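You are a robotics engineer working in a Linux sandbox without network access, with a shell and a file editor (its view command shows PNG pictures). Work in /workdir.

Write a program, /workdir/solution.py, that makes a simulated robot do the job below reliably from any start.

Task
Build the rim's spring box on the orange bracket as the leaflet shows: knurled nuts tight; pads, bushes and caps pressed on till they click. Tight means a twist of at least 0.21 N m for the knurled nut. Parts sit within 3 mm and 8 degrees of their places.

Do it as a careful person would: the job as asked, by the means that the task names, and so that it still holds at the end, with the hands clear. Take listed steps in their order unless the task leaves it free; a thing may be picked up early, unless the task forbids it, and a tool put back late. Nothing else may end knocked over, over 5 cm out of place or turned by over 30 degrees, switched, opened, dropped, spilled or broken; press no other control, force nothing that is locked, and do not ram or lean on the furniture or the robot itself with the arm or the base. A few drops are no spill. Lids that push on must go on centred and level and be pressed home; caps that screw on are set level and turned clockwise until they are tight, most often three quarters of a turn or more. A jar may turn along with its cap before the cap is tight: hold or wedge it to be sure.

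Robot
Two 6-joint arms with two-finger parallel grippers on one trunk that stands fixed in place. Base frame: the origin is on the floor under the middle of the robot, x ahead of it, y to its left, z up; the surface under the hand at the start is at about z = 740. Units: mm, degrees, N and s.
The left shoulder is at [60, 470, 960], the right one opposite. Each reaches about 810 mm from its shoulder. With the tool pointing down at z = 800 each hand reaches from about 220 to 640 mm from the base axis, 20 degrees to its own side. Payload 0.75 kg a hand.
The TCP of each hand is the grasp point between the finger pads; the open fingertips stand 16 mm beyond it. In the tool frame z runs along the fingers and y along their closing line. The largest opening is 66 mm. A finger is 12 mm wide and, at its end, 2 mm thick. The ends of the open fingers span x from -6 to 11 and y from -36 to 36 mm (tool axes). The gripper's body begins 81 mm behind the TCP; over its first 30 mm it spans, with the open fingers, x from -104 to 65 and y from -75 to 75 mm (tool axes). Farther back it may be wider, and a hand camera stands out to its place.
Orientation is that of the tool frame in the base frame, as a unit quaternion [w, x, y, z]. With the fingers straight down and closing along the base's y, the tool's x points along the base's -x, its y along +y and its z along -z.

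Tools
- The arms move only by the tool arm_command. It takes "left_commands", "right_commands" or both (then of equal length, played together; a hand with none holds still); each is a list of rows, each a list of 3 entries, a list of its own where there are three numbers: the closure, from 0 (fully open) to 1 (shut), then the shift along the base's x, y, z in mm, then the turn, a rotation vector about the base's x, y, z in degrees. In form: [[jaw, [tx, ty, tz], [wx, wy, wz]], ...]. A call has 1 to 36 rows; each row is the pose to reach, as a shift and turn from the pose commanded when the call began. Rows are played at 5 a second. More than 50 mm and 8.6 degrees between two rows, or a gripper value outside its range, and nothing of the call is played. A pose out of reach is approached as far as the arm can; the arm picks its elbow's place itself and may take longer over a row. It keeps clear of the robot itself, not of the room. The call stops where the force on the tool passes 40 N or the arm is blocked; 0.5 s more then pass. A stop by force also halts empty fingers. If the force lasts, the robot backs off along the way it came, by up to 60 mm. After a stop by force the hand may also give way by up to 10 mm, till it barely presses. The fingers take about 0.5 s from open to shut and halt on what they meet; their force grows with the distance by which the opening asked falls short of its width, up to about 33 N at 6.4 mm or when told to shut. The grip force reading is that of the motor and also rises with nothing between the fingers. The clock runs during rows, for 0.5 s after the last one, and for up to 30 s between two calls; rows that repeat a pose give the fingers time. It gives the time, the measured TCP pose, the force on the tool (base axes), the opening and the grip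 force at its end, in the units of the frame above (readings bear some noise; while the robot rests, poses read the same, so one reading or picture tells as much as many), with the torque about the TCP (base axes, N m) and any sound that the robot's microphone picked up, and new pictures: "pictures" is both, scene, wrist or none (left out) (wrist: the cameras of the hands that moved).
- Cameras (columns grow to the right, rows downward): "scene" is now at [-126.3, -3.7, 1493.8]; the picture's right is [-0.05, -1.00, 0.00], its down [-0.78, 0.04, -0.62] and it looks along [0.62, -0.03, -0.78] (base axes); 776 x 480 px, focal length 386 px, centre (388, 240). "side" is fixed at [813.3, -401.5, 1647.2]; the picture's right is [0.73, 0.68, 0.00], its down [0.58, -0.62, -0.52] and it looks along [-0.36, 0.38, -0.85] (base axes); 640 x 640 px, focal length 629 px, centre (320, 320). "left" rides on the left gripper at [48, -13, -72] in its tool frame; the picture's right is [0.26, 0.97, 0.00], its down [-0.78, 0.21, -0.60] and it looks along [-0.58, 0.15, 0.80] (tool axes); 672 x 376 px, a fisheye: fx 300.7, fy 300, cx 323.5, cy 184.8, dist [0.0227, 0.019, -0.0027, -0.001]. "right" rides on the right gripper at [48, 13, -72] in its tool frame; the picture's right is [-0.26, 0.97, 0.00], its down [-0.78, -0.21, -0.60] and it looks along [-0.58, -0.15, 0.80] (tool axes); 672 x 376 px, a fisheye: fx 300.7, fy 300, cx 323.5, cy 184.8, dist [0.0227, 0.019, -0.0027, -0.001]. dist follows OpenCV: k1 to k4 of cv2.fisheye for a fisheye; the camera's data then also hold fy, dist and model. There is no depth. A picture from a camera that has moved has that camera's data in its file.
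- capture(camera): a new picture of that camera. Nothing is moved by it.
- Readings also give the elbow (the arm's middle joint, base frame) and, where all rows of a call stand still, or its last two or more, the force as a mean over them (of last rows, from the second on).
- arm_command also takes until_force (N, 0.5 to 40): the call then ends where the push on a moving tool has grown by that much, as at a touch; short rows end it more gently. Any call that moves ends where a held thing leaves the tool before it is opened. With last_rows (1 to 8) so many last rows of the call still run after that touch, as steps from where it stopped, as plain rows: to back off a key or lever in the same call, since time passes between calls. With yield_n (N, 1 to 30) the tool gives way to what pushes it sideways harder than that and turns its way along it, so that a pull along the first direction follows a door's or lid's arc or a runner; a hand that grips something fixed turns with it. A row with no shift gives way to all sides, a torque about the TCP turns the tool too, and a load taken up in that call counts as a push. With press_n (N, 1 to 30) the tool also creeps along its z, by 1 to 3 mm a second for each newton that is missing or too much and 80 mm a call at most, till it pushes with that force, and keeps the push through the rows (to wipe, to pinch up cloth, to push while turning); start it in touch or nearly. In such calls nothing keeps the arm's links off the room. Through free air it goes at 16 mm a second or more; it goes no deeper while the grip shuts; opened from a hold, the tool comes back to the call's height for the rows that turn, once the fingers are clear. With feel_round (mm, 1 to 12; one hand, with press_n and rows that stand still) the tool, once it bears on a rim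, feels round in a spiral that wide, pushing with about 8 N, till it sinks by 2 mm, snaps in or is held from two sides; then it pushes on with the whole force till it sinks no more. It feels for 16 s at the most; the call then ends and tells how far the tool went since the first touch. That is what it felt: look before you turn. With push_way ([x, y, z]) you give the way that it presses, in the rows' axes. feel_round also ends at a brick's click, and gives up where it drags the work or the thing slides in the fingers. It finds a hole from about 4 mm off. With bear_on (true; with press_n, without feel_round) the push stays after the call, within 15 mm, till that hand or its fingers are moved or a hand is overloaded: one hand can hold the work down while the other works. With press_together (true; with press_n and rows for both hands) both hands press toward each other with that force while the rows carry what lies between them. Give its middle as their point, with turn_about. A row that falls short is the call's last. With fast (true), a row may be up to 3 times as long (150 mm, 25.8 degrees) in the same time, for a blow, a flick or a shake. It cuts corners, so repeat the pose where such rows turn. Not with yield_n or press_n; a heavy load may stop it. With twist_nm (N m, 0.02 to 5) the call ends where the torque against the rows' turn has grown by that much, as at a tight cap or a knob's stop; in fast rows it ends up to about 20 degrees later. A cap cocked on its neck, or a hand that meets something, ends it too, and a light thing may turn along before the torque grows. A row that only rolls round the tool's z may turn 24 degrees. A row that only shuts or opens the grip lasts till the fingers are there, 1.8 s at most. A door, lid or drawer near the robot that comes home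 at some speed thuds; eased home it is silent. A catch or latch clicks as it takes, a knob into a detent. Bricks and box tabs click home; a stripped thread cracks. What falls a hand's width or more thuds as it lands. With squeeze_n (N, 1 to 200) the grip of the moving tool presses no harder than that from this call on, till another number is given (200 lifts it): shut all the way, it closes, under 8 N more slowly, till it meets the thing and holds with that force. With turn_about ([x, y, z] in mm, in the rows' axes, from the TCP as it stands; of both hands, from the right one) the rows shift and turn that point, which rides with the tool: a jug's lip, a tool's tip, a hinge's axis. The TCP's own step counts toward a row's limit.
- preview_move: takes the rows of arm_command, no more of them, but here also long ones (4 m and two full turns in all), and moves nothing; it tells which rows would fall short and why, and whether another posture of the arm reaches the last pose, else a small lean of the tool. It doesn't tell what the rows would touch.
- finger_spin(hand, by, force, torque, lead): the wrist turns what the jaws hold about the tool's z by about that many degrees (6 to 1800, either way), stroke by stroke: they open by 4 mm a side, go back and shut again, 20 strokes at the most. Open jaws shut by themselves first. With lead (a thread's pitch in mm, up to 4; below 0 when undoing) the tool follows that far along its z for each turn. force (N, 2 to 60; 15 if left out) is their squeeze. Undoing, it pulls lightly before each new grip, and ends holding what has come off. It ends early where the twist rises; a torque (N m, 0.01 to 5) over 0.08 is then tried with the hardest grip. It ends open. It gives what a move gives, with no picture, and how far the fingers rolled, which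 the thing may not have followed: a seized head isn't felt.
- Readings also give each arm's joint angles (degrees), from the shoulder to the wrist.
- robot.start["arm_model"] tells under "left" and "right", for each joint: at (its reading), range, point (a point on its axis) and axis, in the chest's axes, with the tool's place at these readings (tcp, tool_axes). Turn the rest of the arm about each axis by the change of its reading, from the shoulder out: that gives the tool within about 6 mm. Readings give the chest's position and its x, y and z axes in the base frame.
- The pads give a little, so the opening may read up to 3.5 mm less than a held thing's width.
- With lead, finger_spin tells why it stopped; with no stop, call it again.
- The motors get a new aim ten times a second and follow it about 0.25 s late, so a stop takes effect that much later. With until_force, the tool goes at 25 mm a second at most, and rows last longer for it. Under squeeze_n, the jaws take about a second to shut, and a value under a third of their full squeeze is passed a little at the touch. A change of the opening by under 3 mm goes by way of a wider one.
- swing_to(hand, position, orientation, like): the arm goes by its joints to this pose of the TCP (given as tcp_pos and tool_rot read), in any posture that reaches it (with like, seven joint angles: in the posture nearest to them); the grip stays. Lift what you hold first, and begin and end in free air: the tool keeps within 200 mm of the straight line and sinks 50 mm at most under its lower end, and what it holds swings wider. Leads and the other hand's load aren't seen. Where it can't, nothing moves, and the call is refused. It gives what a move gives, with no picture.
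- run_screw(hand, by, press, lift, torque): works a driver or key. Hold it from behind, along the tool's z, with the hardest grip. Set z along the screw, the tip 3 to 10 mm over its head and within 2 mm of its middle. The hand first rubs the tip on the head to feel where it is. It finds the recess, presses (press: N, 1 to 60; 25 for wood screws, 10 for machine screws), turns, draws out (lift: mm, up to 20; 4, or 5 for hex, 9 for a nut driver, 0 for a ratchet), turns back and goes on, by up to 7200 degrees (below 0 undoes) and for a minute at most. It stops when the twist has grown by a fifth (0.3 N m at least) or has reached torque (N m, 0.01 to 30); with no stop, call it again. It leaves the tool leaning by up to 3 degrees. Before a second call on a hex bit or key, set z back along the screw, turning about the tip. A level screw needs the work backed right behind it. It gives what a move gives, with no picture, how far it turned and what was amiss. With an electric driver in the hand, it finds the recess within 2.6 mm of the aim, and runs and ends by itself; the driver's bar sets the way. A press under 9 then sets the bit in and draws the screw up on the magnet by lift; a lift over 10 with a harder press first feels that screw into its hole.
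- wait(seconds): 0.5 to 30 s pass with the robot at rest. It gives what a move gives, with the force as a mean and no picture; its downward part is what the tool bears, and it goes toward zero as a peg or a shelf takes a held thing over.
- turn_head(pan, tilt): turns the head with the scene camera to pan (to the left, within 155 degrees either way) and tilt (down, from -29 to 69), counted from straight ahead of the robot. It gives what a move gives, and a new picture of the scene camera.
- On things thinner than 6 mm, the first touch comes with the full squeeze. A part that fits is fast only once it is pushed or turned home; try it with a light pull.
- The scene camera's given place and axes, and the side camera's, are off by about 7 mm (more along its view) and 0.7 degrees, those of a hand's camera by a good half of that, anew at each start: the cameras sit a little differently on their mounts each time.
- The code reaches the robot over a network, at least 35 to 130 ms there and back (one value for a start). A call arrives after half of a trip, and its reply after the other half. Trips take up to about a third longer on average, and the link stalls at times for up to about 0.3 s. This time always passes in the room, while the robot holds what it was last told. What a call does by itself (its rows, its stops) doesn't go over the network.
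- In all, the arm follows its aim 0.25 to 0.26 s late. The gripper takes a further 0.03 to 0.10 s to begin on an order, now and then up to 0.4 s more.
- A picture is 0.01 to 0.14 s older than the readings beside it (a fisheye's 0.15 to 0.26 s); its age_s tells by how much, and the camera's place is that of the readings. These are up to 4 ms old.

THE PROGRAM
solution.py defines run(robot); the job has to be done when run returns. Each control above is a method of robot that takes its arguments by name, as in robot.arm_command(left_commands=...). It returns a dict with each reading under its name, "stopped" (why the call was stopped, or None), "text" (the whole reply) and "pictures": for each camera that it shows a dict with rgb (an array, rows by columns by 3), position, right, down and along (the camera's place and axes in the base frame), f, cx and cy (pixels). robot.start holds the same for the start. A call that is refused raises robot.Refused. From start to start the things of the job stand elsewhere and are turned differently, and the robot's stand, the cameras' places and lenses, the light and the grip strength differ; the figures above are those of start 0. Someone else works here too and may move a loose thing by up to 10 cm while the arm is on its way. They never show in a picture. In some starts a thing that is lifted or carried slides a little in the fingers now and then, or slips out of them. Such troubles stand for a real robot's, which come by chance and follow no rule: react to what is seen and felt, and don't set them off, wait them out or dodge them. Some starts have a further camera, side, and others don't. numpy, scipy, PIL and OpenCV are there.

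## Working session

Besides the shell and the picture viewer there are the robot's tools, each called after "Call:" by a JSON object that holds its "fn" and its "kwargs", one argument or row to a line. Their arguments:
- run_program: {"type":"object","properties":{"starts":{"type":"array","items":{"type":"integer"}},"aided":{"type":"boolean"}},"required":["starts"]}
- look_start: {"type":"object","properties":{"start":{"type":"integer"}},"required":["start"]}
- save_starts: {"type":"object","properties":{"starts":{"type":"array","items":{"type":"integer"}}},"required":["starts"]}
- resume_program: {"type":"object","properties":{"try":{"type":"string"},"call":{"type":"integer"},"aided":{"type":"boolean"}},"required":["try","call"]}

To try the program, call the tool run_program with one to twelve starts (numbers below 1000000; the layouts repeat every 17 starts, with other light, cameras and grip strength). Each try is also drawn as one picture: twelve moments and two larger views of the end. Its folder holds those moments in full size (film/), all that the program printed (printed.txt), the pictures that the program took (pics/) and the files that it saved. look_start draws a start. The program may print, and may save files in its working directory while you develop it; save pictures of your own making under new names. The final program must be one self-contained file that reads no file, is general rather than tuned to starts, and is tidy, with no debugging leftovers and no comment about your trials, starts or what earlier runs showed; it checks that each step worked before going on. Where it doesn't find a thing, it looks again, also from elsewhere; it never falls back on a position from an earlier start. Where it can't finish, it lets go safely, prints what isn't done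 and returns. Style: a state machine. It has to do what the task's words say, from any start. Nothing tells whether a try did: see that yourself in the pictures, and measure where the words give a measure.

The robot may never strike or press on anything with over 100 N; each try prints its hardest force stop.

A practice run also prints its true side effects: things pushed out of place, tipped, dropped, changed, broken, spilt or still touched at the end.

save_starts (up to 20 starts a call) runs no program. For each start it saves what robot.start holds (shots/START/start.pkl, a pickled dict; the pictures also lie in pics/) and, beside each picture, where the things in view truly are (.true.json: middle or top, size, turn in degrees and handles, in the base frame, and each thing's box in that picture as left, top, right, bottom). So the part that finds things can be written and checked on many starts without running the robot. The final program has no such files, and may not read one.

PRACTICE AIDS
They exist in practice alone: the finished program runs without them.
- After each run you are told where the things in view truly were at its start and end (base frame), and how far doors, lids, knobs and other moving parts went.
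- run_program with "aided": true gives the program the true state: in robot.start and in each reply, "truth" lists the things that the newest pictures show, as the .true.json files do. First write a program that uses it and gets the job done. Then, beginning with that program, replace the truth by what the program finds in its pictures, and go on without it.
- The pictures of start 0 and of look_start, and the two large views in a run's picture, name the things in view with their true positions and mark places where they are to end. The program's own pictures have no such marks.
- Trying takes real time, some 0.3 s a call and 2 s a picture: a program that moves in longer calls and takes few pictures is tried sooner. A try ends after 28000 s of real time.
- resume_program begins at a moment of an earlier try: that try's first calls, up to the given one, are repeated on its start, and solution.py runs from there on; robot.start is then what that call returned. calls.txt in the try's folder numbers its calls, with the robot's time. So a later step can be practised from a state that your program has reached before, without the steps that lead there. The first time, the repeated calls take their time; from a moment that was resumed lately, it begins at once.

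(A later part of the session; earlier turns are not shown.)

```bash
cd /workdir; cat src/i_machine.py; cat dev/driver_full.py
```

```text
from h_steps import *  #dev
import traceback, time  #dev

# ----------------------------------------------------------------------------
# The state machine
# ----------------------------------------------------------------------------

State = Enum('State', 'START SURVEY NEXT BRING FETCH REGRASP FIT FIX SECURE CHECK RECOVER SEARCH FINISH DONE')
MOST_SETBACKS, MOST_DRAGS = 11, 4


class Attempt:
    """How the present step has gone so far."""

    def __init__(self):
        self.part = None
        self.seat = None            # the entry, turned to suit the hand, once the part has been brought there
        self.last_place = None
        self.maybe_seated = self.on_seat = self.released = self.searched = self.laid = False
        self.setbacks = self.drags = self.checks = self.unseen = 0


class Assembly:
    """Works through the leaflet. Each state is a method that gives the next state."""

    def __init__(self, robot):
        self.job = Job(robot)
        self.world = self.job.world
        self.steps = leaflet()
        self.now = Attempt()
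        self.spots = {}
        self.calibrated = False

    @property
    def step(self):
        return self.steps[0]

    @property
    def hand(self):
        return self.job.hands[self.step.side]

    def is_astray(self, place):
        """Whether a place of the bracket is too far from where the present step is done."""
        spot = self.spots[self.step.spot]
        miss = place[:2, 3] - spot[:2]
        if not self.world.part('rocker').fitted:
            return length(miss) > 10 or abs(heading(place)) > 5
        return length(miss) > 25 or miss @ unit(spot[:2] - SHOULDERS['right'][:2]) > 15 or abs(heading(place)) > 10

    def bracket_was_shoved(self):
        return self.now.drags < MOST_DRAGS and any(map(self.is_astray, self.job.bracket_places()))

    def run(self, state=State.START):
        trouble = None
        while state is not State.DONE:
            log('====', state.name, self.steps[0].name if self.steps else '')  #dev
            try:
                state = getattr(self, state.name.lower())()
            except (Trouble, ValueError, LookupError, cv2.error) as error:
                log('TROUBLE', error if isinstance(error, Trouble) else traceback.format_exc())  #dev
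                trouble = error
                print(f'Setback in {state.name}: {error}')
                self.now.setbacks += 1
                self.now.maybe_seated &= not (state is State.SECURE and isinstance(error, Missing))
                given_up = self.now.setbacks > MOST_SETBACKS or not self.steps
                state = State.DONE if state is State.FINISH else State.FINISH if given_up else State.RECOVER
        for doubt in self.job.doubts:
            print('Perhaps not done:', doubt)
        if self.steps:
            print(f'Not done, since {trouble}:', ', '.join(step.name for step in self.steps))
        log('END cpu', round(time.process_time()))  #dev

    def start(self):
        for hand in self.job.hands.values():
            hand.opening = FULL_OPENING
            hand.park()
        for hand in self.job.hands.values():
            hand.calibrate()
        self.calibrated = True
        return State.SURVEY

    def survey(self):
        self.job.survey()
        return State.NEXT

    def next(self):
        """See that the bracket stands where the step is done, and choose the part."""
        ckpt(self, 19 - len(self.steps))  #dev
        if not self.steps:
            return State.FINISH
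        spot = self.spots.setdefault(self.step.spot, free_spot(self.world, self.step.spot))
        if self.bracket_was_shoved():
            return State.SURVEY
        if self.now.drags < MOST_DRAGS:
            if self.is_astray(self.world.places['bracket']):
                return State.BRING
            if spot[0] < self.step.spot[0] + 20 and self.step.is_cramped(self.job):
                self.spots[self.step.spot] = spot + (14, 0, 0)
                return State.BRING
        self.now.part = self.now.part or self.world.part(self.step.name)
        return State.FETCH if self.now.part.site else State.SEARCH

    def bring(self):
        self.now.drags += 1
        for hand in self.job.hands.values():
            hand.park()
        self.job.drag(self.spots[self.step.spot])
        return State.SURVEY

    def fetch(self):
        job, step, now, hand, part = self.job, self.step, self.now, self.hand, self.now.part
        now.seat, now.maybe_seated = None, now.on_seat
        step.prepare(job, hand, part)
        job.get_bearing(hand, part.site, carry(part.pose @ part.kind.holds[0][0], TIP))
        hold, pose, cost = choose_hold(self.world, hand, part, part.kind.holds, step.entry, step.rise)
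        log('hold', part.name, 'tool', rotvec((pose @ hold)[:3, :3] @ pointing(0).T), round(cost, 0))  #dev
        if cost > (BEARABLE_COST if part.strayed else 2 * BEARABLE_COST):
            return State.REGRASP
        part.pose = pose
        job.pick(hand, part, hold)
        if now.on_seat:
            now.seat = frame(step.seat[:3, 3], pose[:3, :3])
            return State.FIX
        step.lift(job, hand)
        return State.FIT

    def regrasp(self):
        """Lay a part that cannot be taken to its seat as it lies in a handier place or attitude."""
        job, step, part = self.job, self.step, self.now.part
        self.now.setbacks += 1
        for hand in job.hands.values():
            job.come_clear(hand)
            hand.park()
        if not part.kind.is_round or self.now.setbacks > MOST_SETBACKS:
            raise Trouble(f'the {part.name} is out of reach')

        def onward(pose):
            return choose_hold(self.world, self.hand, Part(part.name, 'table', pose), part.kind.holds, step.entry, step.rise)[2]

        hand, hold, berth, last_hold = plan_regrasp(self.world, list(job.hands.values()), part, onward)
        part.pose = best_approach(self.world, hand, part.site, part, part.pose, hold)[0]
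        job.pick(hand, part, hold)
        hand.rise(30)
        job.lay_down(hand, [berth], last_hold)
        self.now.last_place, self.now.laid = berth[:3, 3], True
        return State.SEARCH

    def fit(self):
        job, step, now = self.job, self.step, self.now
        step.steady(job)
        job.link.clicked, now.maybe_seated, now.released, now.unseen = False, True, False, 0
        now.seat = job.carry_to(self.hand, step.entry, step.rise)
        job.engage(self.hand, now.seat, step.rise, step.nose, step.bite, step.patience)
        return State.FIX

    def fix(self):
        self.step.fix(self.job, self.hand, self.now.seat)
        self.now.on_seat = self.now.released = True
        return State.SECURE

    def secure(self):
        self.step.secure(self.job, self.hand, self.now.part)
        return State.CHECK

    def check(self):
        """Look whether the part sits on its seat, and go on to the next step if it does."""
        step, now = self.step, self.now
        now.checks += 1
        self.hand.rise()
        off = self.job.inspect(self.hand, now.part, step.seat, (-6, 6))
        if off is None and not now.searched:
            now.unseen += 1
            now.maybe_seated = now.unseen < 3
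            raise Missing(f'the {step.name} is not on its seat')
        if off is None or not step.is_home(self.job, off):
            log('CHECK DOUBTS', step.name, off)  #dev
            if off is not None and now.checks < 6:
                return self.mend(off)
            self.job.doubts.append(f'a {step.name} is not seen to be home')
        now.part.site, now.part.pose, now.part.fitted = 'bracket', step.seat, True
        self.job.link.clicked = False
        self.steps.pop(0)
        self.now = Attempt()
        return State.NEXT

    def mend(self, off):
        """The state in which a part that stands so far off its seat is dealt with."""
        part, self.now.on_seat = self.now.part, True
        part.site, part.pose = 'bracket', self.step.seat @ frame(off * UP)
        return State.FETCH if self.step.needs_taking(self.job, off) else State.SECURE

    def recover(self):
        """After a setback: try again with a part that is still held, else get the hands clear and search."""
        job, step, now, part = self.job, self.step, self.now, self.now.part
        ckpt(self, f'trouble{job.link.calls}')  #dev
        for hand in job.hands.values():
            keep('trouble_' + hand.side, hand.photograph(), []) if not hand.parked else 0  #dev
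            hand.relax()
            if hand.holding:
                if job.link.clicked and now.seat is not None:
                    return State.FIX
                if now.seat is not None:
                    job.withdraw(hand, now.seat, step.rise)
                now.on_seat = False
                worth_a_try = now.setbacks % step.tries and not (part.name == 'pin' and self.bracket_was_shoved())
                if hand is self.hand and (worth_a_try or not part.kind.is_round):
                    return State.FIT
                step.put_aside(job, hand, part)
                now.maybe_seated, now.laid = False, True
            elif hand.load:
                self.give_up_load(hand)
        if part and part.site:
            now.last_place = self.world.on_table(part.site, part.pose, part)
        for hand in job.hands.values():
            job.come_clear(hand)
        if now.on_seat and now.maybe_seated and self.bracket_was_shoved() and part.name != 'rocker':
            part.site = None
            return State.SURVEY
        return State.SEARCH if part else State.SURVEY if self.calibrated else State.START

    def give_up_load(self, hand):
        """The fingers have shut. A washer may still hang edgewise in them, so it is let go just over the table."""
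        part = hand.load
        self.now.last_place = hand.pose[:3, 3] * [1, 1, 0]
        if part.name == 'washer' and not self.now.laid:
            self.now.laid = True
            self.job.lay_down(hand, berths(self.world, part), DANGLING_HOLD)
        else:
            part.site = hand.load = None

    def search(self):
        """Find the step's part again: on its seat, if it has been there, or wherever it has got to."""
        job, step, now, hand, part = self.job, self.step, self.now, self.hand, self.now.part
        laid, now.laid = now.laid and part.site, False
        if laid and (not part.strayed or job.confirm(part, part.site, part.pose)):
            return State.NEXT
        if part.site not in (None, 'rocker') and not (now.maybe_seated or part.strayed) and job.still_there(part):
            return State.NEXT
        now.on_seat, part.site = False, None
        if now.maybe_seated:
            job.come_over(hand, step.seat)
            now.maybe_seated = now.setbacks < 8
            off = job.inspect(hand, part, step.seat, step.span)
            if off is not None:
                now.maybe_seated = True
                return self.mend(off)
        if part.name == 'rocker':
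            part.site, part.pose = 'rocker', frame()
            return State.SURVEY
        if job.hunt(part, now.last_place):
            return State.NEXT
        if now.searched or not now.released:
            now.setbacks += 2
            raise Missing(f'the {part.name} is nowhere to be seen')
        now.searched = now.maybe_seated = True
        job.come_over(hand, step.seat)
        job.look(hand, 'bracket', 30)
        return self.mend(0.0)

    def finish(self):
        """Put down what is still held, and bring the hands clear."""
        for hand in self.job.hands.values():
            hand.relax()
            if hand.holding:
                if self.now.seat is not None:
                    self.job.withdraw(hand, self.now.seat, self.step.rise)
                self.job.lay_down(hand, berths(self.world, hand.load))
            hand.load = None
            self.job.come_clear(hand)
            hand.park()
        keep('end', self.world.head_picture(0, 48), [])  #dev
        return State.DONE


def run(robot):
    Assembly(robot).run()
import sys; sys.path.insert(0,'/workdir/src')
from i_machine import *
```

```bash
cd /workdir; cat src/h_steps.py
```

```text
from g_job import *  #dev

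# ----------------------------------------------------------------------------
# The leaflet's steps
# ----------------------------------------------------------------------------

# Where the bracket is worked on (x, y, heading): within the left hand's upright reach, then within both hands'.
LEFT_SPOT = (300.0, 43.0, 0.0)
WORK_SPOT = (312.0, -13.0, 0.0)
# The least x, by the right hand's readings, at which it can work at the hinge.
NEAREST_HINGE = 255.0
PIN_SEAT = frame((HINGE[0], -66.0, 31.3), TO_LEFT)
# The least twist to be read at a tight nut, with room for the wrist's own friction, and the twist that is aimed at.
TIGHT_NM, AMPLE_NM = 0.25, 0.33


class Step:
    """A part that is let down over a stud.

    seat is its place on the bracket, and leeway by how much it may seem to stand off it. The hand
    aims at entry, which may be some mm short of the seat. rise is how far along its axis the part
    stands from entry as it enters, with the point nose mm from its origin, and bite how much farther
    it has surely entered. The hand lines it up anew patience times before it feels for the entry.
    Where the part hides the bracket, the open hand first has a look from the rehearsal pose. After
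    so many tries in one hold, the part is laid down and taken anew.
    """

    spot, short, nose, bite, patience, rehearsal, leeway, tries = WORK_SPOT, 0.0, 0.0, 2.5, 0, None, 3.0, 2

    def __init__(self, name, side, seat, rise=None):
        self.name, self.side, self.seat, self.entry = name, side, seat, seat @ frame(self.short * UP)
        self.rise = STUD_TOP - self.entry[2, 3] if rise is None else rise
        self.span = (-3, self.rise + self.short)

    def is_cramped(self, job):
        """Whether the bracket stands so near the robot that its body will be in an arm's way."""
        return False

    def prepare(self, job, hand, part):
        """What has to be done before the part is taken."""
        job.other(hand).park()
        if self.rehearsal is not None:
            job.rehearse(hand, self.rehearsal)

    def lift(self, job, hand):
        hand.move(shifted(hand.pose, 30 * UP), pace=6)

    def steady(self, job):
        """What the other hand has to do while the part is fitted."""

    def prove_entry(self, job, hand, seat, depth=6.0):
        """Look whether the part is so far in, since the arm's give or a sliding bracket can feign that."""
        job.view(hand, 8)
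        log('PROOF', round(job.depth(hand, seat, self.rise), 1), carry(job.off_seat(hand, seat), self.nose * UP)[:2], truth(self.name))  #dev
        if job.depth(hand, seat, self.rise) < depth or not job.in_line(hand, seat, self.nose, 7):
            raise Trouble(f'the {self.name} sticks')

    def lead_on(self, job, hand, seat, end):
        """Slide the part on to so far from its seat; where it sticks, it must at least have entered."""
        if not job.slide(hand, seat, end) and job.depth(hand, seat, self.rise) < 20:
            self.prove_entry(job, hand, seat)

    def fix(self, job, hand, seat):
        """Bring the part, which has entered, to its seat, and let go of it."""
        self.lead_on(job, hand, seat, -2)
        job.let_go(hand, seat)

    def put_aside(self, job, hand, part):
        """Lay the held part down, to be taken anew."""
        job.lay_down(hand, berths(job.world, part))

    def secure(self, job, hand, part):
        """What is left to do once the part has been let go."""

    def is_home(self, job, off):
        """Whether a part that is seen so far off its seat is home."""
        return off * np.sign(self.rise) <= self.leeway

    def needs_taking(self, job, off):
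        """Whether a part that stands so far off its seat has to be taken in the fingers again."""
        return off > self.leeway


class RockerStep(Step):
    """The rocker hides the studs from the hand that holds it, so the other hand watches from the side."""

    bite, rehearsal = 5.5, frame((0, 0, STUD_TOP + 10)) @ FIN_HOLDS[0][0]
    lookout = frame((18, -185, 209), pointing(90, 35))

    def __init__(self):
        super().__init__('rocker', 'left', frame(ROCKER_SEAT * UP))

    def post_watcher(self, job):
        job.hands['left'].park()
        job.rehearse(job.hands['right'], self.lookout)

    def is_cramped(self, job):
        self.post_watcher(job)
        return (job.hands['right'].bearings['bracket'].place @ PIN_SEAT)[0, 3] < NEAREST_HINGE

    def prepare(self, job, hand, part):
        self.post_watcher(job)
        job.rehearse(hand, self.rehearsal)

    def lift(self, job, hand):
        job.tow(hand)


class SnapStep(Step):
    """A part that is pressed on till it clicks."""

    def __init__(self, name, side, seat, rise, spot=WORK_SPOT):
        super().__init__(name, side, seat, rise)
        self.spot = spot

    def press(self, job, hand, seat):
        """Press a little harder; gives the force."""
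        return job.push(hand, seat, self.rise, 5)

    def fix(self, job, hand, seat):
        if not job.link.clicked:
            job.slide(hand, seat, -2)
        for _ in range(10):
            if job.link.clicked or self.press(job, hand, seat) > 30:
                break
        if not job.link.clicked:
            raise Trouble(f'the {self.name} does not click')
        job.let_go(hand, seat)

    def is_home(self, job, off):
        return job.link.clicked and super().is_home(job, off)

    def needs_taking(self, job, off):
        return not job.link.clicked


class LooseStep(Step):
    """A part that is let go just short of its seat, and is got home without being taken again."""

    def fix(self, job, hand, seat):
        self.lead_on(job, hand, seat, 0)
        job.let_go(hand, self.seat)

    def needs_taking(self, job, off):
        return False

    def over_stud(self, job, hand, height, roll, point=TIP):
        """The upright tool's pose with a point of it on the stud's axis, rolled from facing outward."""
        bearing = job.world.bearing(hand, 'bracket')
        roll += outward(hand.side, carry(bearing.place, self.seat[:3, 3])) - heading(bearing.place)
        return bearing.read(tool_at((*self.seat[:2, 3], height), pointing(roll), point))


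class StackStep(LooseStep):
    """A part of the spring's stack, which is shaken down by pinching if it stands high."""

    short, pinches = 5.0, 0

    def pinch(self, job, hand):
        """Pinch the spring crosswise, with the keeper if that is on, so that each drops into the part below."""
        self.pinches += 1
        hand.opening = 42
        for roll in ((-90, 0) if self.pinches % 2 else (45, -45)):
            tool = self.over_stud(job, hand, 65, roll)
            hand.move(shifted(tool, 14 * UP), tool, pace=6)
            hand.settle(tool, 1.2, 1.5)
            hand.jaws(0, rows=5, squeeze_n=30)
            log('pinch gap', hand.gap, job.world.bearing(hand, 'bracket').local(hand.pose)[:3, 3])  #dev
            hand.jaws(42, squeeze_n=200)
        hand.rise(8)

    def secure(self, job, hand, part):
        if part.pose[2, 3] > self.seat[2, 3] + self.leeway:
            self.pinch(job, hand)


class SpringStep(StackStep):
    short = 0.0

    def fix(self, job, hand, seat):
        """The spring has much play on its stud, so it is lined up once more over the rim of its cup."""
        for _ in range(2):
            self.lead_on(job, hand, seat, CUP_RIM + 10)
            job.line_up(hand, seat, CUP_RIM, 0.0)
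            hand.dip(job.off_seat(hand, seat)[2, 3] - 1, hand.load.pose[:3, 3])
            log('NEST dip', job.off_seat(hand, seat)[:3, 3], hand.reading('force'))  #dev
            if job.off_seat(hand, seat)[2, 3] < CUP_RIM - 2:
                break
        job.let_go(hand, self.seat, room=12)


class KeeperStep(StackStep):
    short, leeway = 4.0, 2.4

    def secure(self, job, hand, part):
        self.pinch(job, hand)


class WasherStep(StackStep):
    bite, patience = 3.5, 2


class NutStep(LooseStep):
    short, leeway = 9.0, 5.0

    def grip(self, job, hand):
        """Roll the open hand back and shut it on the nut."""
        job.look(hand, 'bracket', 8)
        hand.roll(-155)
        bearing, point = job.world.bearing(hand, 'bracket'), TIP_ON_AXIS + (1.6, 0, 0)
        level = pointing(heading(bearing.local(hand.pose)) + 180)
        hand.settle(bearing.read(tool_at(self.seat[:3, 3] + 4.5 * UP, level, point)), 1.1, 2.5, point)
        hand.jaws(0, rows=5, squeeze_n=200)
        log('nut gap', hand.gap, carry(bearing.local(hand.pose), point))  #dev
        if hand.gap < 22:
            raise Missing('the nut is not on its stud')

    def stroke(self, job, hand, starting):
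        """Turn the nut by one stroke, pressing it on if it has yet to take; gives whether it has stopped."""
        self.grip(job, hand)
        for _ in range(3 * starting):
            if hand.push(-UP, 4) > 5:
                break
        stopped = hand.roll(115, 10, twist_nm=0.17)
        if starting and not stopped:
            hand.relax()
        return bool(stopped)

    def tighten(self, hand):
        """Turn on by small steps till the twist is ample or the fingers slip; gives the highest twist."""
        torques, peak = [0.0], 0.0
        while len(torques) < 11 and peak < AMPLE_NM and torques[-1] > peak - 0.06:
            hand.roll(hand.command[5] + (4.0 if torques[-1] < 0.15 else 2.0))
            torques.append(-hand.pose[:3, 2] @ hand.reading('torque'))
            peak = max(peak, np.mean(torques[-2:]), torques[-1] - 0.03)
        log('TORQUE', np.round(torques, 2).tolist(), round(peak, 3), truth('nut'))  #dev
        return peak

    def secure(self, job, hand, part):
        """Run the nut down its thread and tighten it."""
        hand.rise()
        hand.opening = 44
        hand.true_up()
        hand.travel(self.over_stud(job, hand, STUD_TOP + 12, 0, TIP_ON_AXIS))
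        slips = 0
        for count in range(18):
            twist = self.tighten(hand) if self.stroke(job, hand, count < 2) else 0.0
            hand.jaws(44)
            slips += twist > 0.15
            if twist >= TIGHT_NM:
                return
            if slips == 4:
                return job.doubts.append(f'the fingers slip on a nut at {twist:.2f} N m')
        raise Trouble('the nut does not come to its seat')


class PinPusher:
    """The right hand, as it pushes the pin's head against its lug with its fingertips."""

    opening = 7.0

    def __init__(self, job):
        self.job, self.hand, self.pin = job, job.hands['right'], job.world.part('pin')
        self.bearing = job.world.bearing(self.hand, 'bracket')

    def behind(self, off):
        """The tool's pose with the fingertips so far along the pin's axis from the seated head."""
        return tool_at(carry(PIN_SEAT, (0, 1.5, off)), pointing(90, 25), TIP_CORNER)

    def tips(self):
        """Where the fingertips are, from the middle of the seated head."""
        return carry(inv(PIN_SEAT) @ self.bearing.local(self.hand.pose), TIP_CORNER)

    def glance(self):
        """Follow the bracket, in as far as it shows past the shut fingers."""
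        if self.tips()[2] > -60:
            self.job.world.sight(self.hand, 'bracket', self.hand.photograph(), 8)

    def come_behind(self):
        off = (inv(PIN_SEAT) @ self.pin.pose)[2, 3]
        self.job.rehearse(self.hand, shifted(self.behind(off - 15), 18 * UP))
        seen = self.job.inspect(self.hand, self.pin, PIN_SEAT, (-90, 3))
        off = min(off, seen or 0)
        start = self.bearing.read(self.behind((min(off, -76) if off < -20 else off) - 12))
        self.hand.move(shifted(start, 20 * UP))
        self.hand.jaws(self.opening)
        self.hand.move(start, pace=5, learn=0.7)
        self.hand.settle(start, 1.5, 2.0, TIP_CORNER)

    def push_home(self):
        """Push till the head stops, and stay there."""
        for _ in range(3):
            if self.hand.gap > self.opening + 3 or length(self.tips()) > 20:
                self.come_behind()
            self.glance()
            while self.tips()[2] < -1.2 and length(self.tips()[:2]) < 9:
                before = self.tips()[2]
                self.hand.move(self.bearing.read(self.behind(min(before + 18, 1.0))), pace=4, learn=0)
                self.glance()
                log('push pin', self.tips(), self.hand.reading('force'), truth('pin'))  #dev
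                if self.tips()[2] - before < min(-0.4 * before, 6):
                    break
            if abs(self.tips()[2]) < 3 and length(self.tips()[:2]) < 10:
                self.pin.pose = PIN_SEAT
                return
            self.pin.pose = PIN_SEAT @ frame(min(self.tips()[2], 0) * UP)
            self.leave()
        raise Trouble('the pin does not go home')

    def leave(self):
        self.hand.relax()
        self.hand.move(self.hand.pose @ frame((6, 0, -22)), pace=6)
        self.hand.jaws(FULL_OPENING)


class PinStep(LooseStep):
    """The pin goes in by its shank as far as the fingers can follow, and is pushed the rest of the way."""

    nose, patience, rehearsal, leeway, tries = 135.5, 2, tool_at((-50, -135, 45), pointing(90, 10)), 3.5, 3

    def __init__(self):
        super().__init__('pin', 'right', PIN_SEAT, -52)
        self.entry, self.span = frame((HINGE[0], -137.5, HINGE[2]), TO_LEFT), (-90, 3)

    def fix(self, job, hand, seat):
        job.feed(hand, seat, self.rise + 13)
        self.prove_entry(job, hand, seat)
        job.slide(hand, seat, 0)
        for depth in (15, 25, 35, 43):
            self.prove_entry(job, hand, seat, depth)
            off = job.off_seat(hand, seat)[2, 3]
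            if off >= -9:
                break
            job.feed(hand, seat, min(off + 18, 0), learn=0.6)
        job.let_go(hand, seat @ frame(off * UP))
        hand.rise(25)

    def put_aside(self, job, hand, part):
        """The pin goes back into its cradles."""
        site, pose = part.origin
        if site != 'rack' or not job.world.bearing(hand, site).known:
            return super().put_aside(job, hand, part)
        job.set_down(hand, site, pose, inv(part.pose), 1.5)

    def secure(self, job, hand, part):
        pusher = PinPusher(job)
        pusher.push_home()
        pusher.leave()


class PinCapStep(SnapStep):
    """The right hand passes the cap over by way of the table, and backs the pin while the left one presses."""

    bite, patience, rehearsal, leeway = 4.0, 3, tool_at((-50, 90, 45), pointing(-90, 28)), 4.0

    def __init__(self):
        super().__init__('pin cap', 'left', frame((HINGE[0], 59.0, 31.0), TO_LEFT), 9)
        self.entry = shifted(self.seat, 0.9 * UP)

    def prepare(self, job, hand, part):
        world, right = job.world, job.other(hand)
        if part.site == 'rack' and not part.strayed:
            hand.park()
            job.get_bearing(right, 'rack', part.pose[:3, 3])
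            hold, part.pose, _ = choose_hold(world, right, part, CAP_END_HOLDS)
            job.pick(right, part, hold)
            right.rise(20)
            job.lay_down(right, [world.seen_from('table', 'bracket') @ frame((135, -10, 9), rot(z=30) @ TO_LEFT)])
        self.steady(job)
        job.rehearse(hand, self.rehearsal)

    def steady(self, job):
        PinPusher(job).push_home()

    def press(self, job, hand, seat):
        job.other(hand).push(job.axis(hand, seat), 4, TIP_CORNER)
        return super().press(job, hand, seat)

    def secure(self, job, hand, part):
        job.other(hand).relax()
        hand.rise(25)
        self.steady(job)
        PinPusher(job).leave()


def leaflet():
    def on(places, height):
        return [frame((x, y, height)) for x, y in places]

    return ([SnapStep('bush', 'left', seat, 4, LEFT_SPOT) for seat in on(CORNER_HOLES, 0)]
            + [SnapStep('pad', 'left', seat, 8, LEFT_SPOT) for seat in on(PEGS, 4)]
            + [RockerStep(), PinStep(), PinCapStep()]
            + [Step('cup', 'left', seat) for seat in on(STUDS, 24.5)]
            + [SpringStep('spring', 'right', seat) for seat in on(STUDS, 28.5)]
            + [KeeperStep('keeper', 'right', seat) for seat in on(STUDS, 68.5)]
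            + [WasherStep('washer', 'right', seat) for seat in on(STUDS, 81.5)]
            + [NutStep('nut', 'right', seat) for seat in on(STUDS, 83.5)]
            + [SnapStep('thread cap', 'right', seat, 10.7) for seat in on(STUDS, 97.3)])
```

```bash
cd /workdir; sed -n 1,300p src/g_job.py
```

```text
from f_plans import *  #dev

# ----------------------------------------------------------------------------
# Skills
# ----------------------------------------------------------------------------

HEAD_ANGLES = [(0.0, 48.0), (-12.0, 56.0), (12.0, 42.0)]
# By how many degrees the bracket turns in the fingers, for each mm of the way and each mm of the pull's lever.
SLEW = 0.003
# Parts that may tip in the fingers when they bear on a stud's end, and then seem to have entered.
TIPPING = ('rocker', 'washer')


class Missing(Trouble):
    """A part is not where it was thought to be."""


def squared(pose):
    """A part's pose in the tool's frame, once the fingers have turned it square to their faces."""
    nearest = pose[:3, np.argmax(np.abs(pose[1, :3]))]
    if abs(pose[1, 2]) < 0.7 and abs(nearest[1]) < 0.999:
        return pose
    turn = Rotation.align_vectors([[0, np.sign(nearest[1]), 0]], [nearest])[0].as_matrix()
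    return frame(TIP - turn @ TIP, turn) @ pose


class Job:
    """What the two hands can do with the kit."""

    def __init__(self, robot):
        self.link = Link(robot)
        self.hands = {side: Hand(self.link, side) for side in SHOULDERS}
        self.world = World(self.link)
        self.doubts = []

    def other(self, hand):
        return self.hands['left' if hand.side == 'right' else 'right']

    # Looking

    def survey(self):
        """Find all sites anew with the head, from other angles if need be; gives the picture."""
        for hand in self.hands.values():
            hand.park()
            hand.bearings.clear()
        for pan, tilt in HEAD_ANGLES:
            picture = self.world.head_picture(pan, tilt)
            missing = self.world.survey(picture)
            if not missing:
                return picture
        raise Trouble(f'the {missing[0]} is not to be seen')

    def look(self, hand, site, doubt=3.0):
        picture = hand.photograph()
        seen = self.world.sight(hand, site, picture, doubt)
        if seen is None:
            raise Trouble(f'the {site} is not where it was')
        return picture, seen

    def viewpoint(self, hand, site, point, distance, turn=0.0):
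        """A pose, clear of everything, from which the hand sees a point of a site between its open fingers."""
        bearing, things = self.world.bearing(hand, site), self.world.around(site)
        target, body = carry(bearing.place, point), gripper_points(hand.side, FULL_OPENING)
        heading_out = rot(z=outward(hand.side, target))
        for more in (0, 20, 40, 70, 110):
            spot = (-5 if distance > 100 else -25, 0, distance + more)
            views = [tool_at(target, heading_out @ rot(y=-lean) @ pointing(turn), spot) for lean in range(0, 46, 5)]
            view = next((view for view in views if stretch(hand.side, view) < EASY_STRETCH), views[-1])
            if clearance(things, carry(bearing.local(view), body)) > 18:
                break
        return view

    def get_bearing(self, hand, site, point):
        """Have a first look at a site from well above, if this hand has not seen it yet."""
        bearing = self.world.bearing(hand, site)
        if not bearing.known and site != 'table':
            hand.travel(self.viewpoint(hand, site, point, 115))
            self.look(hand, site, 30)
        return bearing

    def rehearse(self, hand, tool):
        """Look at the bracket with the open hand from a pose in which a load will hide much of it."""
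        hand.opening = FULL_OPENING
        bearing = self.get_bearing(hand, 'bracket', HINGE)
        hand.travel(bearing.read(tool))
        self.look(hand, 'bracket', 8)

    def come_over(self, hand, seat):
        """Bring an open hand to where it sees a seat on the bracket."""
        hand.opening = FULL_OPENING
        self.other(hand).park()
        hand.travel(self.viewpoint(hand, 'bracket', seat[:3, 3], 85))

    def inspect(self, hand, part, seat, span):
        """How far along its axis, within a span, a part sits from its seat; None if it is not there."""
        picture, seen = self.look(hand, 'bracket', 8)
        hiders = hand.in_view() + placed(self.world.solids('bracket', part), seen)
        stretches = np.linspace(*span, 2 + int(np.ptp(span) / 18) * (part.kind.height > 100))
        half = (stretches[1] - stretches[0]) / 2
        fits = [find_part(picture, part.kind.face, frame(), seen @ seat @ frame((start + half) * UP), hiders,
                          (1.5, 1.5, half, 0, 0, 0), (0.7, 0.7, half, 1, 1, 1)) for start in stretches[:-1]]
        found, fit = max(fits, key=lambda pair: pair[1].share)
        log('INSPECT', part.name, untwist(inv(seen @ seat) @ found), round(fit.share, 2), round(fit.cover, 2), truth(part.name))  #dev
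        if part.name == 'spring' and fit.share < 0.5:
            return CUP_RIM if fit.cover > 0.75 else None
        off = (inv(seen @ seat) @ found)[2, 3]
        plain = min(fit.share, fit.cover) > (0.6 if part.name == 'washer' else 0.4)
        return off if plain and off > min(span[0] + 1, -5) else None

    def look_for(self, hand, part, point, distance, turn=0.0):
        """Look round a point of the table for a part; gives finds as (score, site, pose), best first."""
        world = self.world
        hand.opening = FULL_OPENING
        hand.travel(self.viewpoint(hand, 'table', point, distance, turn))
        picture = hand.photograph()
        away = {site: clearance(world.solids(site)[:1], carry(world.seen_from(site, 'table'), [point]))
                for site in world.places if site != 'table' and world.solids(site)}
        if min(away.values()) < 130:
            world.sight(hand, min(away, key=away.get), picture, 8)
        views = {site: world.expect(hand, site) for site in (*away, 'table')}
        scene = hand.in_view() + world.scene(views)
        finds = []
        for _, site, foot in world.leads(picture, views, scene, part.kind, 7 if distance > 100 else 60):
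            if distance > 100 or length(carry(world.seen_from('table', site), foot) - point) < 25 + part.kind.height / 2:
                score, pose = identify(picture, part.kind, views[site] @ frame(foot), scene)
                finds.append((score, site, inv(views[site]) @ pose))
        finds.sort(key=lambda find: -find[0])
        log('LOOK FOR', part.name, np.array(point), distance, [(round(s, 2), site, world.on_table(site, p, part).round().tolist(), p[:3, 2].round(1).tolist()) for s, site, p in finds], truth(part.name), keep('hunt', picture, [(part.kind.solids, views[site] @ p, scene) for _, site, p in finds], views=views, scene=scene, name=part.name, places=world.places.copy(), floors={s: world.floors(s) for s in views if s != 'table'}))  #dev
        return finds

    def confirm(self, part, site, pose):
        """Look closely at a find, along its axis if it lies; gives whether it is the part, and notes where."""
        for _ in range(2):
            point = self.world.on_table(site, pose, part)
            hand, turn = self.nearer_hand(point), 0.0
            axis = self.world.seen_from('table', site)[:3, :3] @ pose[:3, 2]
            if abs(axis[2]) < 0.5:
                turn = wrap(2 * (np.degrees(np.arctan2(axis[1], axis[0])) - outward(hand.side, point))) / 2
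            finds = self.look_for(hand, part, point, 60 + 0.25 * part.kind.height, turn)
            if not finds or finds[0][0] < 0.55:
                return False
            _, site, pose = finds[0]
            if abs(pose[2, 2]) > 0.5:
                break
        part.site, part.pose, part.strayed = site, pose, True
        return True

    def nearer_hand(self, point):
        """The hand on a point's side of the table, with the other one out of its way."""
        hand = self.hands['left' if point[1] > 0 else 'right']
        self.other(hand).park()
        return hand

    def still_there(self, part):
        """Whether a part lies just where it is thought to."""
        point = self.world.on_table(part.site, part.pose, part)
        hand = self.nearer_hand(point)
        hand.opening = FULL_OPENING
        hand.travel(self.viewpoint(hand, 'table', point, 60 + 0.25 * part.kind.height))
        try:
            return self.locate(hand, part, part.kind.tumbling_holds()[0], True) > 0.6
        except Trouble:
            return False

    def hunt(self, part, last):
        """Look for a stray part: where the head sees something like it, round its last place, then all over."""
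        world, picture = self.world, self.survey()
        views = {site: inv(picture.told) @ place for site, place in world.places.items()}
        scene = world.scene(views) + [placed([HAND_BULK], inv(picture.told) @ hand.pose)[0] for hand in self.hands.values()]
        leads = [(score, carry(world.seen_from('table', site), foot))
                 for score, site, foot in world.leads(picture, views, scene, part.kind, 4)]
        leads.sort(key=lambda lead: length(lead[1] - last) / 800 - lead[0])
        log('HUNT', part.name, last, [(round(float(s), 2), p.round().tolist()) for s, p in leads], keep('head', picture, [], views=views, scene=world.scene(views), name=part.name, places=world.places.copy(), floors={s: world.floors(s) for s in views if s != 'table'}))  #dev
        points = [point for _, point in leads[:1]] + [last] + [point for _, point in leads[1:]]
        points += [np.array([x, y, 0.0]) for y in (-220, -1, 220) for x in (330, 560)]
        for k, point in enumerate(points):
            if all(length(point - earlier) > 40 for earlier in points[:k]):
                finds = self.look_for(self.nearer_hand(point), part, point, 125)
                if any(self.confirm(part, site, pose) for score, site, pose in finds[:2] if score > 0.4):
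                    return True
        return False

    # Moving the bracket

    def bracket_places(self):
        """Where the bracket stands by what each hand has seen of it since the survey."""
        bearings = [hand.bearings.get('bracket') for hand in self.hands.values()]
        return [self.world.places['bracket'] @ inv(bearing.first) @ bearing.place
                for bearing in bearings if bearing and bearing.known]

    def drag(self, goal):
        """Take the bracket by a lug, beside its hole and the hinge, and slide it to a spot (x, y, heading)."""
        world, place = self.world, self.world.places['bracket']
        x, z, opening = (-35.5, 31, 20) if world.part('rocker').fitted else (-39.5, 23, 36)
        forward, leftward = goal[:2] - place[:2, 3]
        lugs = sorted((('left', 52), ('right', -52)),
                      key=lambda lug: abs(heading(place) + SLEW * (x * leftward - lug[1] * forward)))
        grips = [(self.hands[side], tool_at((x, y, z), pointing(0, lean))) for lean in range(0, 50, 3) for side, y in lugs]
        hand, grip = next((pair for pair in grips if stretch(pair[0].side, place @ pair[1]) < EASY_STRETCH), grips[-1])
        log('drag', hand.side, rotvec(grip[:3, :3] @ pointing(0).T))  #dev
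        bearing = world.bearing(hand, 'bracket')
        hand.opening = 36
        hand.travel(bearing.read(shifted(grip, (-20, 0, 85))))
        self.look(hand, 'bracket', 30)
        hand.move(bearing.read(shifted(grip, (0, 0, 38))))
        self.look(hand, 'bracket')
        hand.opening = opening
        hand.move(bearing.read(grip), pace=6)
        hand.settle(bearing.read(grip), 2.0, 2.0)
        hand.jaws(0, squeeze_n=200)
        log('gap', hand.gap)  #dev
        self.look(hand, 'bracket')
        hand.offset = bearing.place[:3, 3] - place[:3, 3]
        body = gripper_points(hand.side, opening)
        path = [p for p in slide_path(world, goal) if clearance(ROOM[1:], carry(p @ grip, body)) > 14]
        held, sag = inv(bearing.place) @ hand.pose, hand.sag
        for want in path + path[-1:]:
            want = shifted(want, hand.offset)
            now = hand.pose @ inv(held)
            level = frame(now[:3, 3] * [1, 1, 0] + bearing.place[2, 3] * UP, rot(z=heading(now)))
            hand.move(want @ inv(bearing.place) @ level @ held, pace=8, learn=0.5)
            now = hand.pose @ inv(held)
            bearing.place = frame(now[:3, 3], rot(z=heading(now)))
            self.look(hand, 'bracket', 8)
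            log('lag', want[:2, 3], offset_of(want, bearing.place), 'sag', hand.sag - sag)  #dev
        hand.sag = sag
        hand.relax()
        hand.jaws(opening)
        hand.rise(30)

    # Taking a part

    def locate(self, hand, part, hold, first):
        """Look at a part from the hand that is about to take it, and correct its place; gives how well it fits."""
        picture, seen = self.look(hand, part.site, 8 if first else 3)
        if part.site == part.name:
            return 1.0
        pivot = inv(part.pose) @ frame(carry(part.pose @ hold, TIP))
        hiders = hand.in_view() + placed(self.world.solids(part.site, part), seen)
        turn = 2.0 if abs(part.pose[2, 2]) < 0.5 else 0.0
        doubt, slack, reach = (6, 6, 0, 0, 0, 0), (4, 4, 0.3, turn / 2, turn / 2, turn), 0
        if part.strayed:
            slack = (20, 20, 2 if part.site == 'table' else 0.5, turn / 4, turn / 4, 4 * turn)
            if first:
                doubt, reach = (6, 6, 0, 0, 0, 3 * turn), 24 if part.site == 'table' else 6
        fits = []
        for move in sorted(grid(reach, reach, 0, 0, 0, 0, steps=(12,) * 6), key=lambda move: length(move[:3, 3])):
            fits.append(find_part(picture, part.kind.solids, pivot, seen @ move @ part.pose, hiders, doubt, slack))
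            if fits[-1][1].share > 0.8:
                break
        found, fit = max(fits, key=lambda pair: pair[1].share * min(pair[1].cover + 0.4, 1))
        if part.strayed and fit.share < 0.6:
            # It may lean on something; the fingers will set it straight.
            middle = frame(part.kind.height / 2 * UP)
            leaning, refit = find_part(picture, part.kind.solids, middle, found, hiders, (0, 0, 0, 18, 18, 0), (3, 3, 3, 15, 15, 0))
            if refit.share > max(fit.share + 0.15, 0.6):
                found, fit = shifted(found, (leaning @ middle - found @ middle)[:3, 3]), refit
        if fit.share < 0.45 or fit.cover < 0.2:
            raise Missing(f'the {part.name} is not where it was')
        part.pose = inv(seen) @ found
        return fit.share

    def pick(self, hand, part, hold):
        """Take a part in a hold, and measure how it sits in the fingers."""
        world, site, width = self.world, part.site, part.kind.width
        hand.opening = width + (14 if part.strayed else 22)
        bearing = self.get_bearing(hand, site, carry(part.pose @ hold, TIP))
        hand.travel(bearing.read(part.pose @ hold @ frame(-42 * UP)))
        self.locate(hand, part, hold, True)
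        hand.move(bearing.read(part.pose @ hold @ frame(-24 * UP)), pace=6)
        self.locate(hand, part, hold, False)
        by_touch = part.strayed and part.name == 'washer'
        goal = bearing.read(shifted(part.pose @ hold, 4 * by_touch * UP))
        part.shunned += [(part.pose @ hold)[:3, 1]] * bool(part.strayed and abs(part.pose[2, 2]) > 0.5)
        hand.move(goal, pace=6, learn=0.7)
        hand.settle(goal, 1.2, 1.4)
        if by_touch:
            hand.dip(8, TIP)
        hand.jaws(0, rows=5, squeeze_n=30)
        log('gap', hand.gap, hand.reading('gripper_force'))  #dev
        if not max(width - 4, 2) < hand.gap < width + (3 if part.kind.is_round else 10):
            raise Missing(f'the {part.name} was missed')
        lying, part.site, part.strayed, hand.load = part.pose, hand.side, False, part
        part.shunned, part.origin = [], (site, lying)

        def take_over():
            off = carry(inv(bearing.local(hand.pose)) @ lying @ hold, TIP) - TIP
            part.pose = frame(off * [1, 0, 1]) @ squared(inv(hold))
            log('  off', off)  #dev

        take_over()
        if site != part.name:
            picture = hand.photograph()
            if part.name != 'pin' and world.sight(hand, site, picture) is not None:
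                take_over()
            self.weigh_up(hand, picture, 0.5, taken=True)

    def tow(self, hand):
        """Slide the held rocker toward the shoulder, which cannot lift it at a long reach."""
        bearing, sag = hand.bearings['rocker'], hand.sag
```

```bash
cd /workdir; sed -n 300,530p src/g_job.py
```

```text
        bearing, sag = hand.bearings['rocker'], hand.sag
        offset = bearing.place @ inv(self.world.places['rocker'])
        for place in tow_path(self.world):
            bearing.place = offset @ place
            tools = [bearing.read(hold) for hold, _ in FIN_HOLDS]
            want = next((T for T in tools if stretch(hand.side, T) < EASY_STRETCH), tools[-1])
            hand.move(want, pace=8, learn=0.3)
            hand.sag = np.clip(hand.sag, sag - 0.8, sag + 0.8)
            log('tow', place[:2, 3], offset_of(want, hand.pose), hand.sag - sag, hand.reading('force'))  #dev
        hand.load.pose = inv(FIN_HOLDS[0][0])
        for _ in range(2):
            hand.move(shifted(want, 40 * UP), pace=8)
        self.weigh_up(hand, hand.photograph(), 4.0)

    def weigh_up(self, hand, picture, slip, taken=False):
        """Measure how the part sits in the fingers, in which it may have slid by slip; gives whether it was found."""
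        part = hand.load
        if not hand.holding:
            raise Trouble(f'the {part.name} has left the fingers')
        pivot = inv(part.pose) @ frame(TIP - [0, 0, 4])
        if part.name == 'pin' and not taken:
            return self.follow_nose(hand, picture, pivot, slip)
        long = part.name in ('rocker', 'pin')
        swing = 2 * slip if part.name == 'rocker' else 0
        slack = (1 + slip, 0.2 + swing / 5, slip, 0.3 + swing, slip * (0.6 if part.name == 'pin' else 1), 0.3 + 0.5 * long)
        search = (3 + slip, 0, 1.5 + slip, swing, 2 * slip * long, 0)
        down = unit(hand.pose[2, :3] * [-1, 0, -1])
        slides = range(6, 31 if part.name in ('spring', 'rocker') else 7, 6)
        trials = [(0, (0,) * 6), (0, search)] + [(slid, search) for slid in slides if slip >= 2]
        trials += [(0, (3, 0, 3, 12, 15, 0))] * (swing >= 2)
        best, pose = 0.35, part.pose
        if part.name == 'washer' and slip >= 1:
            found, fit = find_part(picture, part.kind.solids, pivot, hand.mount @ part.pose, hand.fingers_in_view(),
                                   (3, 0, 1.5, 0, 0, 0), (2, 0.2, 1, 0.3, 8, 0.3))
            if fit.share > 0.75 and length(offset_of(found, hand.mount @ part.pose)[3:]) > 9:
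                part.pose = inv(hand.mount) @ found
                log('  TIPPED', rotvec(part.pose[:3, :3] @ pose[:3, :3].T))  #dev
                return True
        for slid, doubt in trials:
            guess = hand.mount @ shifted(part.pose, slid * down)
            found, fit = find_part(picture, part.kind.solids, pivot, guess, hand.fingers_in_view(), doubt, slack)
            if fit.share > best + 0.1 * bool(slid):
                best, pose = fit.share + 0.08, inv(hand.mount) @ found
            if best > 0.8:
                break
        log('  in hand', part.name, untwist(pose @ inv(part.pose)), round(best - 0.08, 2))  #dev
        part.pose = pose
        return best > 0.6

    def follow_nose(self, hand, picture, pivot, slip):
        """The pin tips in the fingers sooner than it slides along, so its nose tells how it sits."""
        pin, fits = hand.load, []
        for tip in sorted(np.arange(-12, 13, 1.5), key=abs)[:17 if slip >= 1 else 1]:
            guess = hand.mount @ pin.pose @ pivot @ frame(R=rot(y=tip)) @ inv(pivot)
            found, fit = find_part(picture, [PIN_NOSE], pivot, guess, hand.fingers_in_view() + placed([PIN_REST], guess),
                                   (0,) * 6, (0, 0.1, 0, 0, min(slip, 1.5), 0.3))
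            fits.append((fit.share * min(fit.cover + 0.4, 1) - 0.005 * abs(tip), inv(hand.mount) @ found))
        score, pose = max(fits, key=lambda fit: fit[0])
        log('  nose', rotvec(pose[:3, :3] @ pin.pose[:3, :3].T), round(score, 2), [round(f[0], 2) for f in fits[:9]])  #dev
        pin.pose = pose if score > 0.7 else pin.pose
        return score > 0.7

    # Bringing a part to its seat

    def tool_for(self, hand, seat, rise=0.0):
        """The tool's reading that has the held part so far along its axis from a seat."""
        return self.world.bearing(hand, 'bracket').read(seat @ frame(rise * UP) @ inv(hand.load.pose))

    def off_seat(self, hand, seat):
        """Where the held part is in its seat's frame, by the readings."""
        return inv(seat) @ self.world.bearing(hand, 'bracket').local(hand.pose) @ hand.load.pose

    def axis(self, hand, seat):
        return self.world.bearing(hand, 'bracket').place[:3, :3] @ seat[:3, 2]

    def view(self, hand, doubt=3.0, slip=0.3):
        """Measure anew where the held part is over the bracket; gives False if it may have tipped in the fingers."""
        if hand.load.name == 'rocker':
            found = self.weigh_up(hand, hand.photograph(), slip)
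            return self.watch(hand, doubt) or found
        return self.weigh_up(hand, self.look(hand, 'bracket', doubt)[0], slip) or hand.load.name not in TIPPING

    def watch(self, hand, doubt):
        """Correct a hand's bearing by where the other hand sees its load, which hides the bracket from it."""
        watcher, bearing, part = self.other(hand), self.world.bearing(hand, 'bracket'), hand.load
        picture, seen = self.look(watcher, 'bracket', 8)
        tool = seen @ bearing.local(hand.pose)
        hiders = watcher.in_view() + placed(fingers(hand.gap), tool) + placed(self.world.solids('bracket'), seen)
        reach = min(doubt, 15)
        found, fit = find_part(picture, part.kind.solids, frame(FIN), tool @ part.pose, hiders,
                               (reach, reach, reach / 3, 0, 0, 0), (reach, reach, 2, 0.7, 0.7, 2))
        log('WATCH', untwist(inv(tool @ part.pose) @ found), round(fit.share, 2), 'sees', untwist(inv(seen) @ found), truth('rocker'), truth('bracket'), [(x['name'], x.get('yaw'), x.get('tilt')) for x in (TRUTH[0] or []) if x['name'].endswith(('rocker', 'bracket'))])  #dev
        if fit.share > 0.6:
            bearing.learn(hand.pose, inv(seen) @ found @ inv(part.pose))
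        return fit.share > 0.6

    def carry_to(self, hand, seat, rise):
        """Bring the held part near the start of its way to the seat; gives the seat, turned to suit the hand."""
        world, part = self.world, hand.load
        seat, cost = best_approach(world, hand, 'bracket', part, seat, inv(part.pose), rise)
        log('place', rotvec((seat @ inv(part.pose))[:3, :3] @ pointing(0).T), round(cost, 0))  #dev
        known = world.bearing(hand, 'bracket').known
        hand.travel(shifted(self.tool_for(hand, seat, rise + 12 * np.sign(rise)), (15 if known else 30) * UP))
        self.view(hand, 8 if known else 30, 2.0)
        return seat

    def line_up(self, hand, seat, rise, nose):
        """Set the held part's nose just before the entry, on the line along which it will be fed; gives the miss."""
        for gap, within in ((10, 2.0), (7, 0.6), (7, 0.7), (7, 0.9)):
            point = carry(hand.load.pose, nose * UP)
            way = hand.arc(point) if seat[2, 2] > 0.9 else self.axis(hand, seat) * np.sign(rise)
            hand.settle(shifted(self.tool_for(hand, seat, rise), gap * way), within, 0.45 * gap, point, way)
            self.view(hand)
            point = carry(hand.load.pose, nose * UP)
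            miss = carry(hand.pose, point) - carry(self.tool_for(hand, seat, rise), point)
            log('line up', round(length(np.cross(miss, way)), 1), round(miss @ way, 1), rotvec(self.off_seat(hand, seat)[:3, :3]))  #dev
            if length(np.cross(miss, way)) < 0.8 and (seat[2, 2] > 0.9 or miss @ way < 9.5):
                break
        return length(np.cross(miss, way))

    def feed(self, hand, seat, rise, learn=0.0):
        """Move the held part along its axis to so far from the seat; gives where it got to."""
        hand.move(self.tool_for(hand, seat, rise), pace=5, learn=learn)
        off = self.off_seat(hand, seat)
        log('feed', round(rise, 1), off[:3, 3], rotvec(off[:3, :3]), hand.reading('force'))  #dev
        return off[2, 3]

    def push(self, hand, seat, rise, amount):
        force = hand.push(-np.sign(rise) * self.axis(hand, seat), amount, hand.load.pose[:3, 3])
        off = self.off_seat(hand, seat)  #dev
        log('push', amount, round(force, 1), off[:3, 3], rotvec(off[:3, :3]), hand.reading('force'))  #dev
        return force

    def in_line(self, hand, seat, nose, within=4.0):
        """Whether the held part's nose is on its seat's axis, and the part points along that."""
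        off = self.off_seat(hand, seat)
        return length(carry(off, nose * UP)[:2]) < within and off[2, 2] > np.cos(np.radians(15))

    def depth(self, hand, seat, rise):
        """How far the held part is past the entry of its seat."""
        return (rise - self.off_seat(hand, seat)[2, 3]) * np.sign(rise)

    def engage(self, hand, seat, rise, nose, bite, patience):
        """Get the held part past the entry of its seat by bite mm; after patience misses the hand feels for it."""
        out = np.sign(rise)

        def entered():
            return self.link.clicked or (self.depth(hand, seat, rise) > bite and self.in_line(hand, seat, nose))

        def held_up():
            return self.in_line(hand, seat, nose) and not entered()

        for misses in range(5):
            if self.line_up(hand, seat, rise, nose) > 2.5:
                continue
            if seat[2, 2] > 0.9:
                hand.dip(self.off_seat(hand, seat)[2, 3] - rise + bite + 1.5, hand.load.pose[:3, 3])
                log('dip', self.off_seat(hand, seat)[:3, 3], hand.reading('force'))  #dev
            else:
                self.feed(hand, seat, rise - (bite + 2) * out)
            if held_up():
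                self.push(hand, seat, rise, 5)
            upright = hand.load.name not in TIPPING or self.view(hand, 4, 1.0)
            log('MISSED at', self.off_seat(hand, seat)[:3, 3], upright) if not (upright and entered()) else 0  #dev
            if upright and held_up() and misses >= patience:
                hand.feel_round(-out * self.axis(hand, seat), 6)
                log('felt', self.off_seat(hand, seat)[:3, 3])  #dev
                upright = self.view(hand, 8, 1.0)
            if upright and entered():
                return
            hand.relax()
            self.withdraw(hand, seat, rise)
            if seat[2, 2] < 0.9:
                hand.rise(15)
            self.view(hand, 8, 2.0)
        raise Trouble(f'the {hand.load.name} does not go on')

    def slide(self, hand, seat, end):
        """Lead the engaged part on to so far from the seat; gives False if it sticks on the way."""
        at = self.off_seat(hand, seat)[2, 3]
        way = np.sign(end - at)
        stops = np.linspace(at, end, int(abs(end - at) / 22) + 2)[1:]
        return all((stop - self.feed(hand, seat, stop)) * way <= 7 for stop in stops)

    def withdraw(self, hand, seat, rise):
        """Lead the held part straight back out of its seat, if it is in there."""
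        off, out = self.off_seat(hand, seat)[:3, 3], np.sign(rise)
        if length(off[:2]) < 25 and (off[2] - rise) * out < 5:
            hand.move(shifted(hand.pose, (rise + 14 * out - off[2]) * self.axis(hand, seat)), pace=5, learn=0)

    # Letting go

    def let_go(self, hand, pose, site='bracket', room=9):
        """Open the fingers while they still bear on the part a little, since a pull would draw it off again."""
        part = hand.load
        hand.relax(0.5)
        hand.jaws(part.kind.width + room, squeeze_n=200)
        part.site, part.pose, hand.load = site, pose, None
        hand.relax()

    def lay_down(self, hand, berths, hold=None):
        """Put the held part on the table, in the handiest of some poses there."""
        part = hand.load
        hold = inv(part.pose) if hold is None else hold
        berth, _ = min((best_approach(self.world, hand, 'table', part, berth, hold) for berth in berths),
                       key=lambda option: option[1])
        self.set_down(hand, 'table', berth, hold, 5)
        part.strayed = True

    def set_down(self, hand, site, pose, hold, within):
        """Lower the held part to a pose at a site, within so many mm, and let go of it."""
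        tool = self.world.bearing(hand, site).read(pose @ hold)
        hand.travel(shifted(tool, 30 * UP))
        way = hand.arc(TIP)
        hand.settle(shifted(tool, 12 * way), within, 3, TIP, way)
        hand.dip(hand.pose[2, 3] - tool[2, 3] + within, TIP)
        log('laid', offset_of(hand.pose, tool), hand.reading('force'))  #dev
        self.let_go(hand, pose, site)
        hand.move(hand.pose @ frame(-40 * UP), pace=8)

    def come_clear(self, hand):
        """Open an empty hand a little and lift it off whatever it is at."""
        if not hand.parked:
            hand.jaws(min(hand.gap + 14, FULL_OPENING), squeeze_n=200)
            hand.rise()
```

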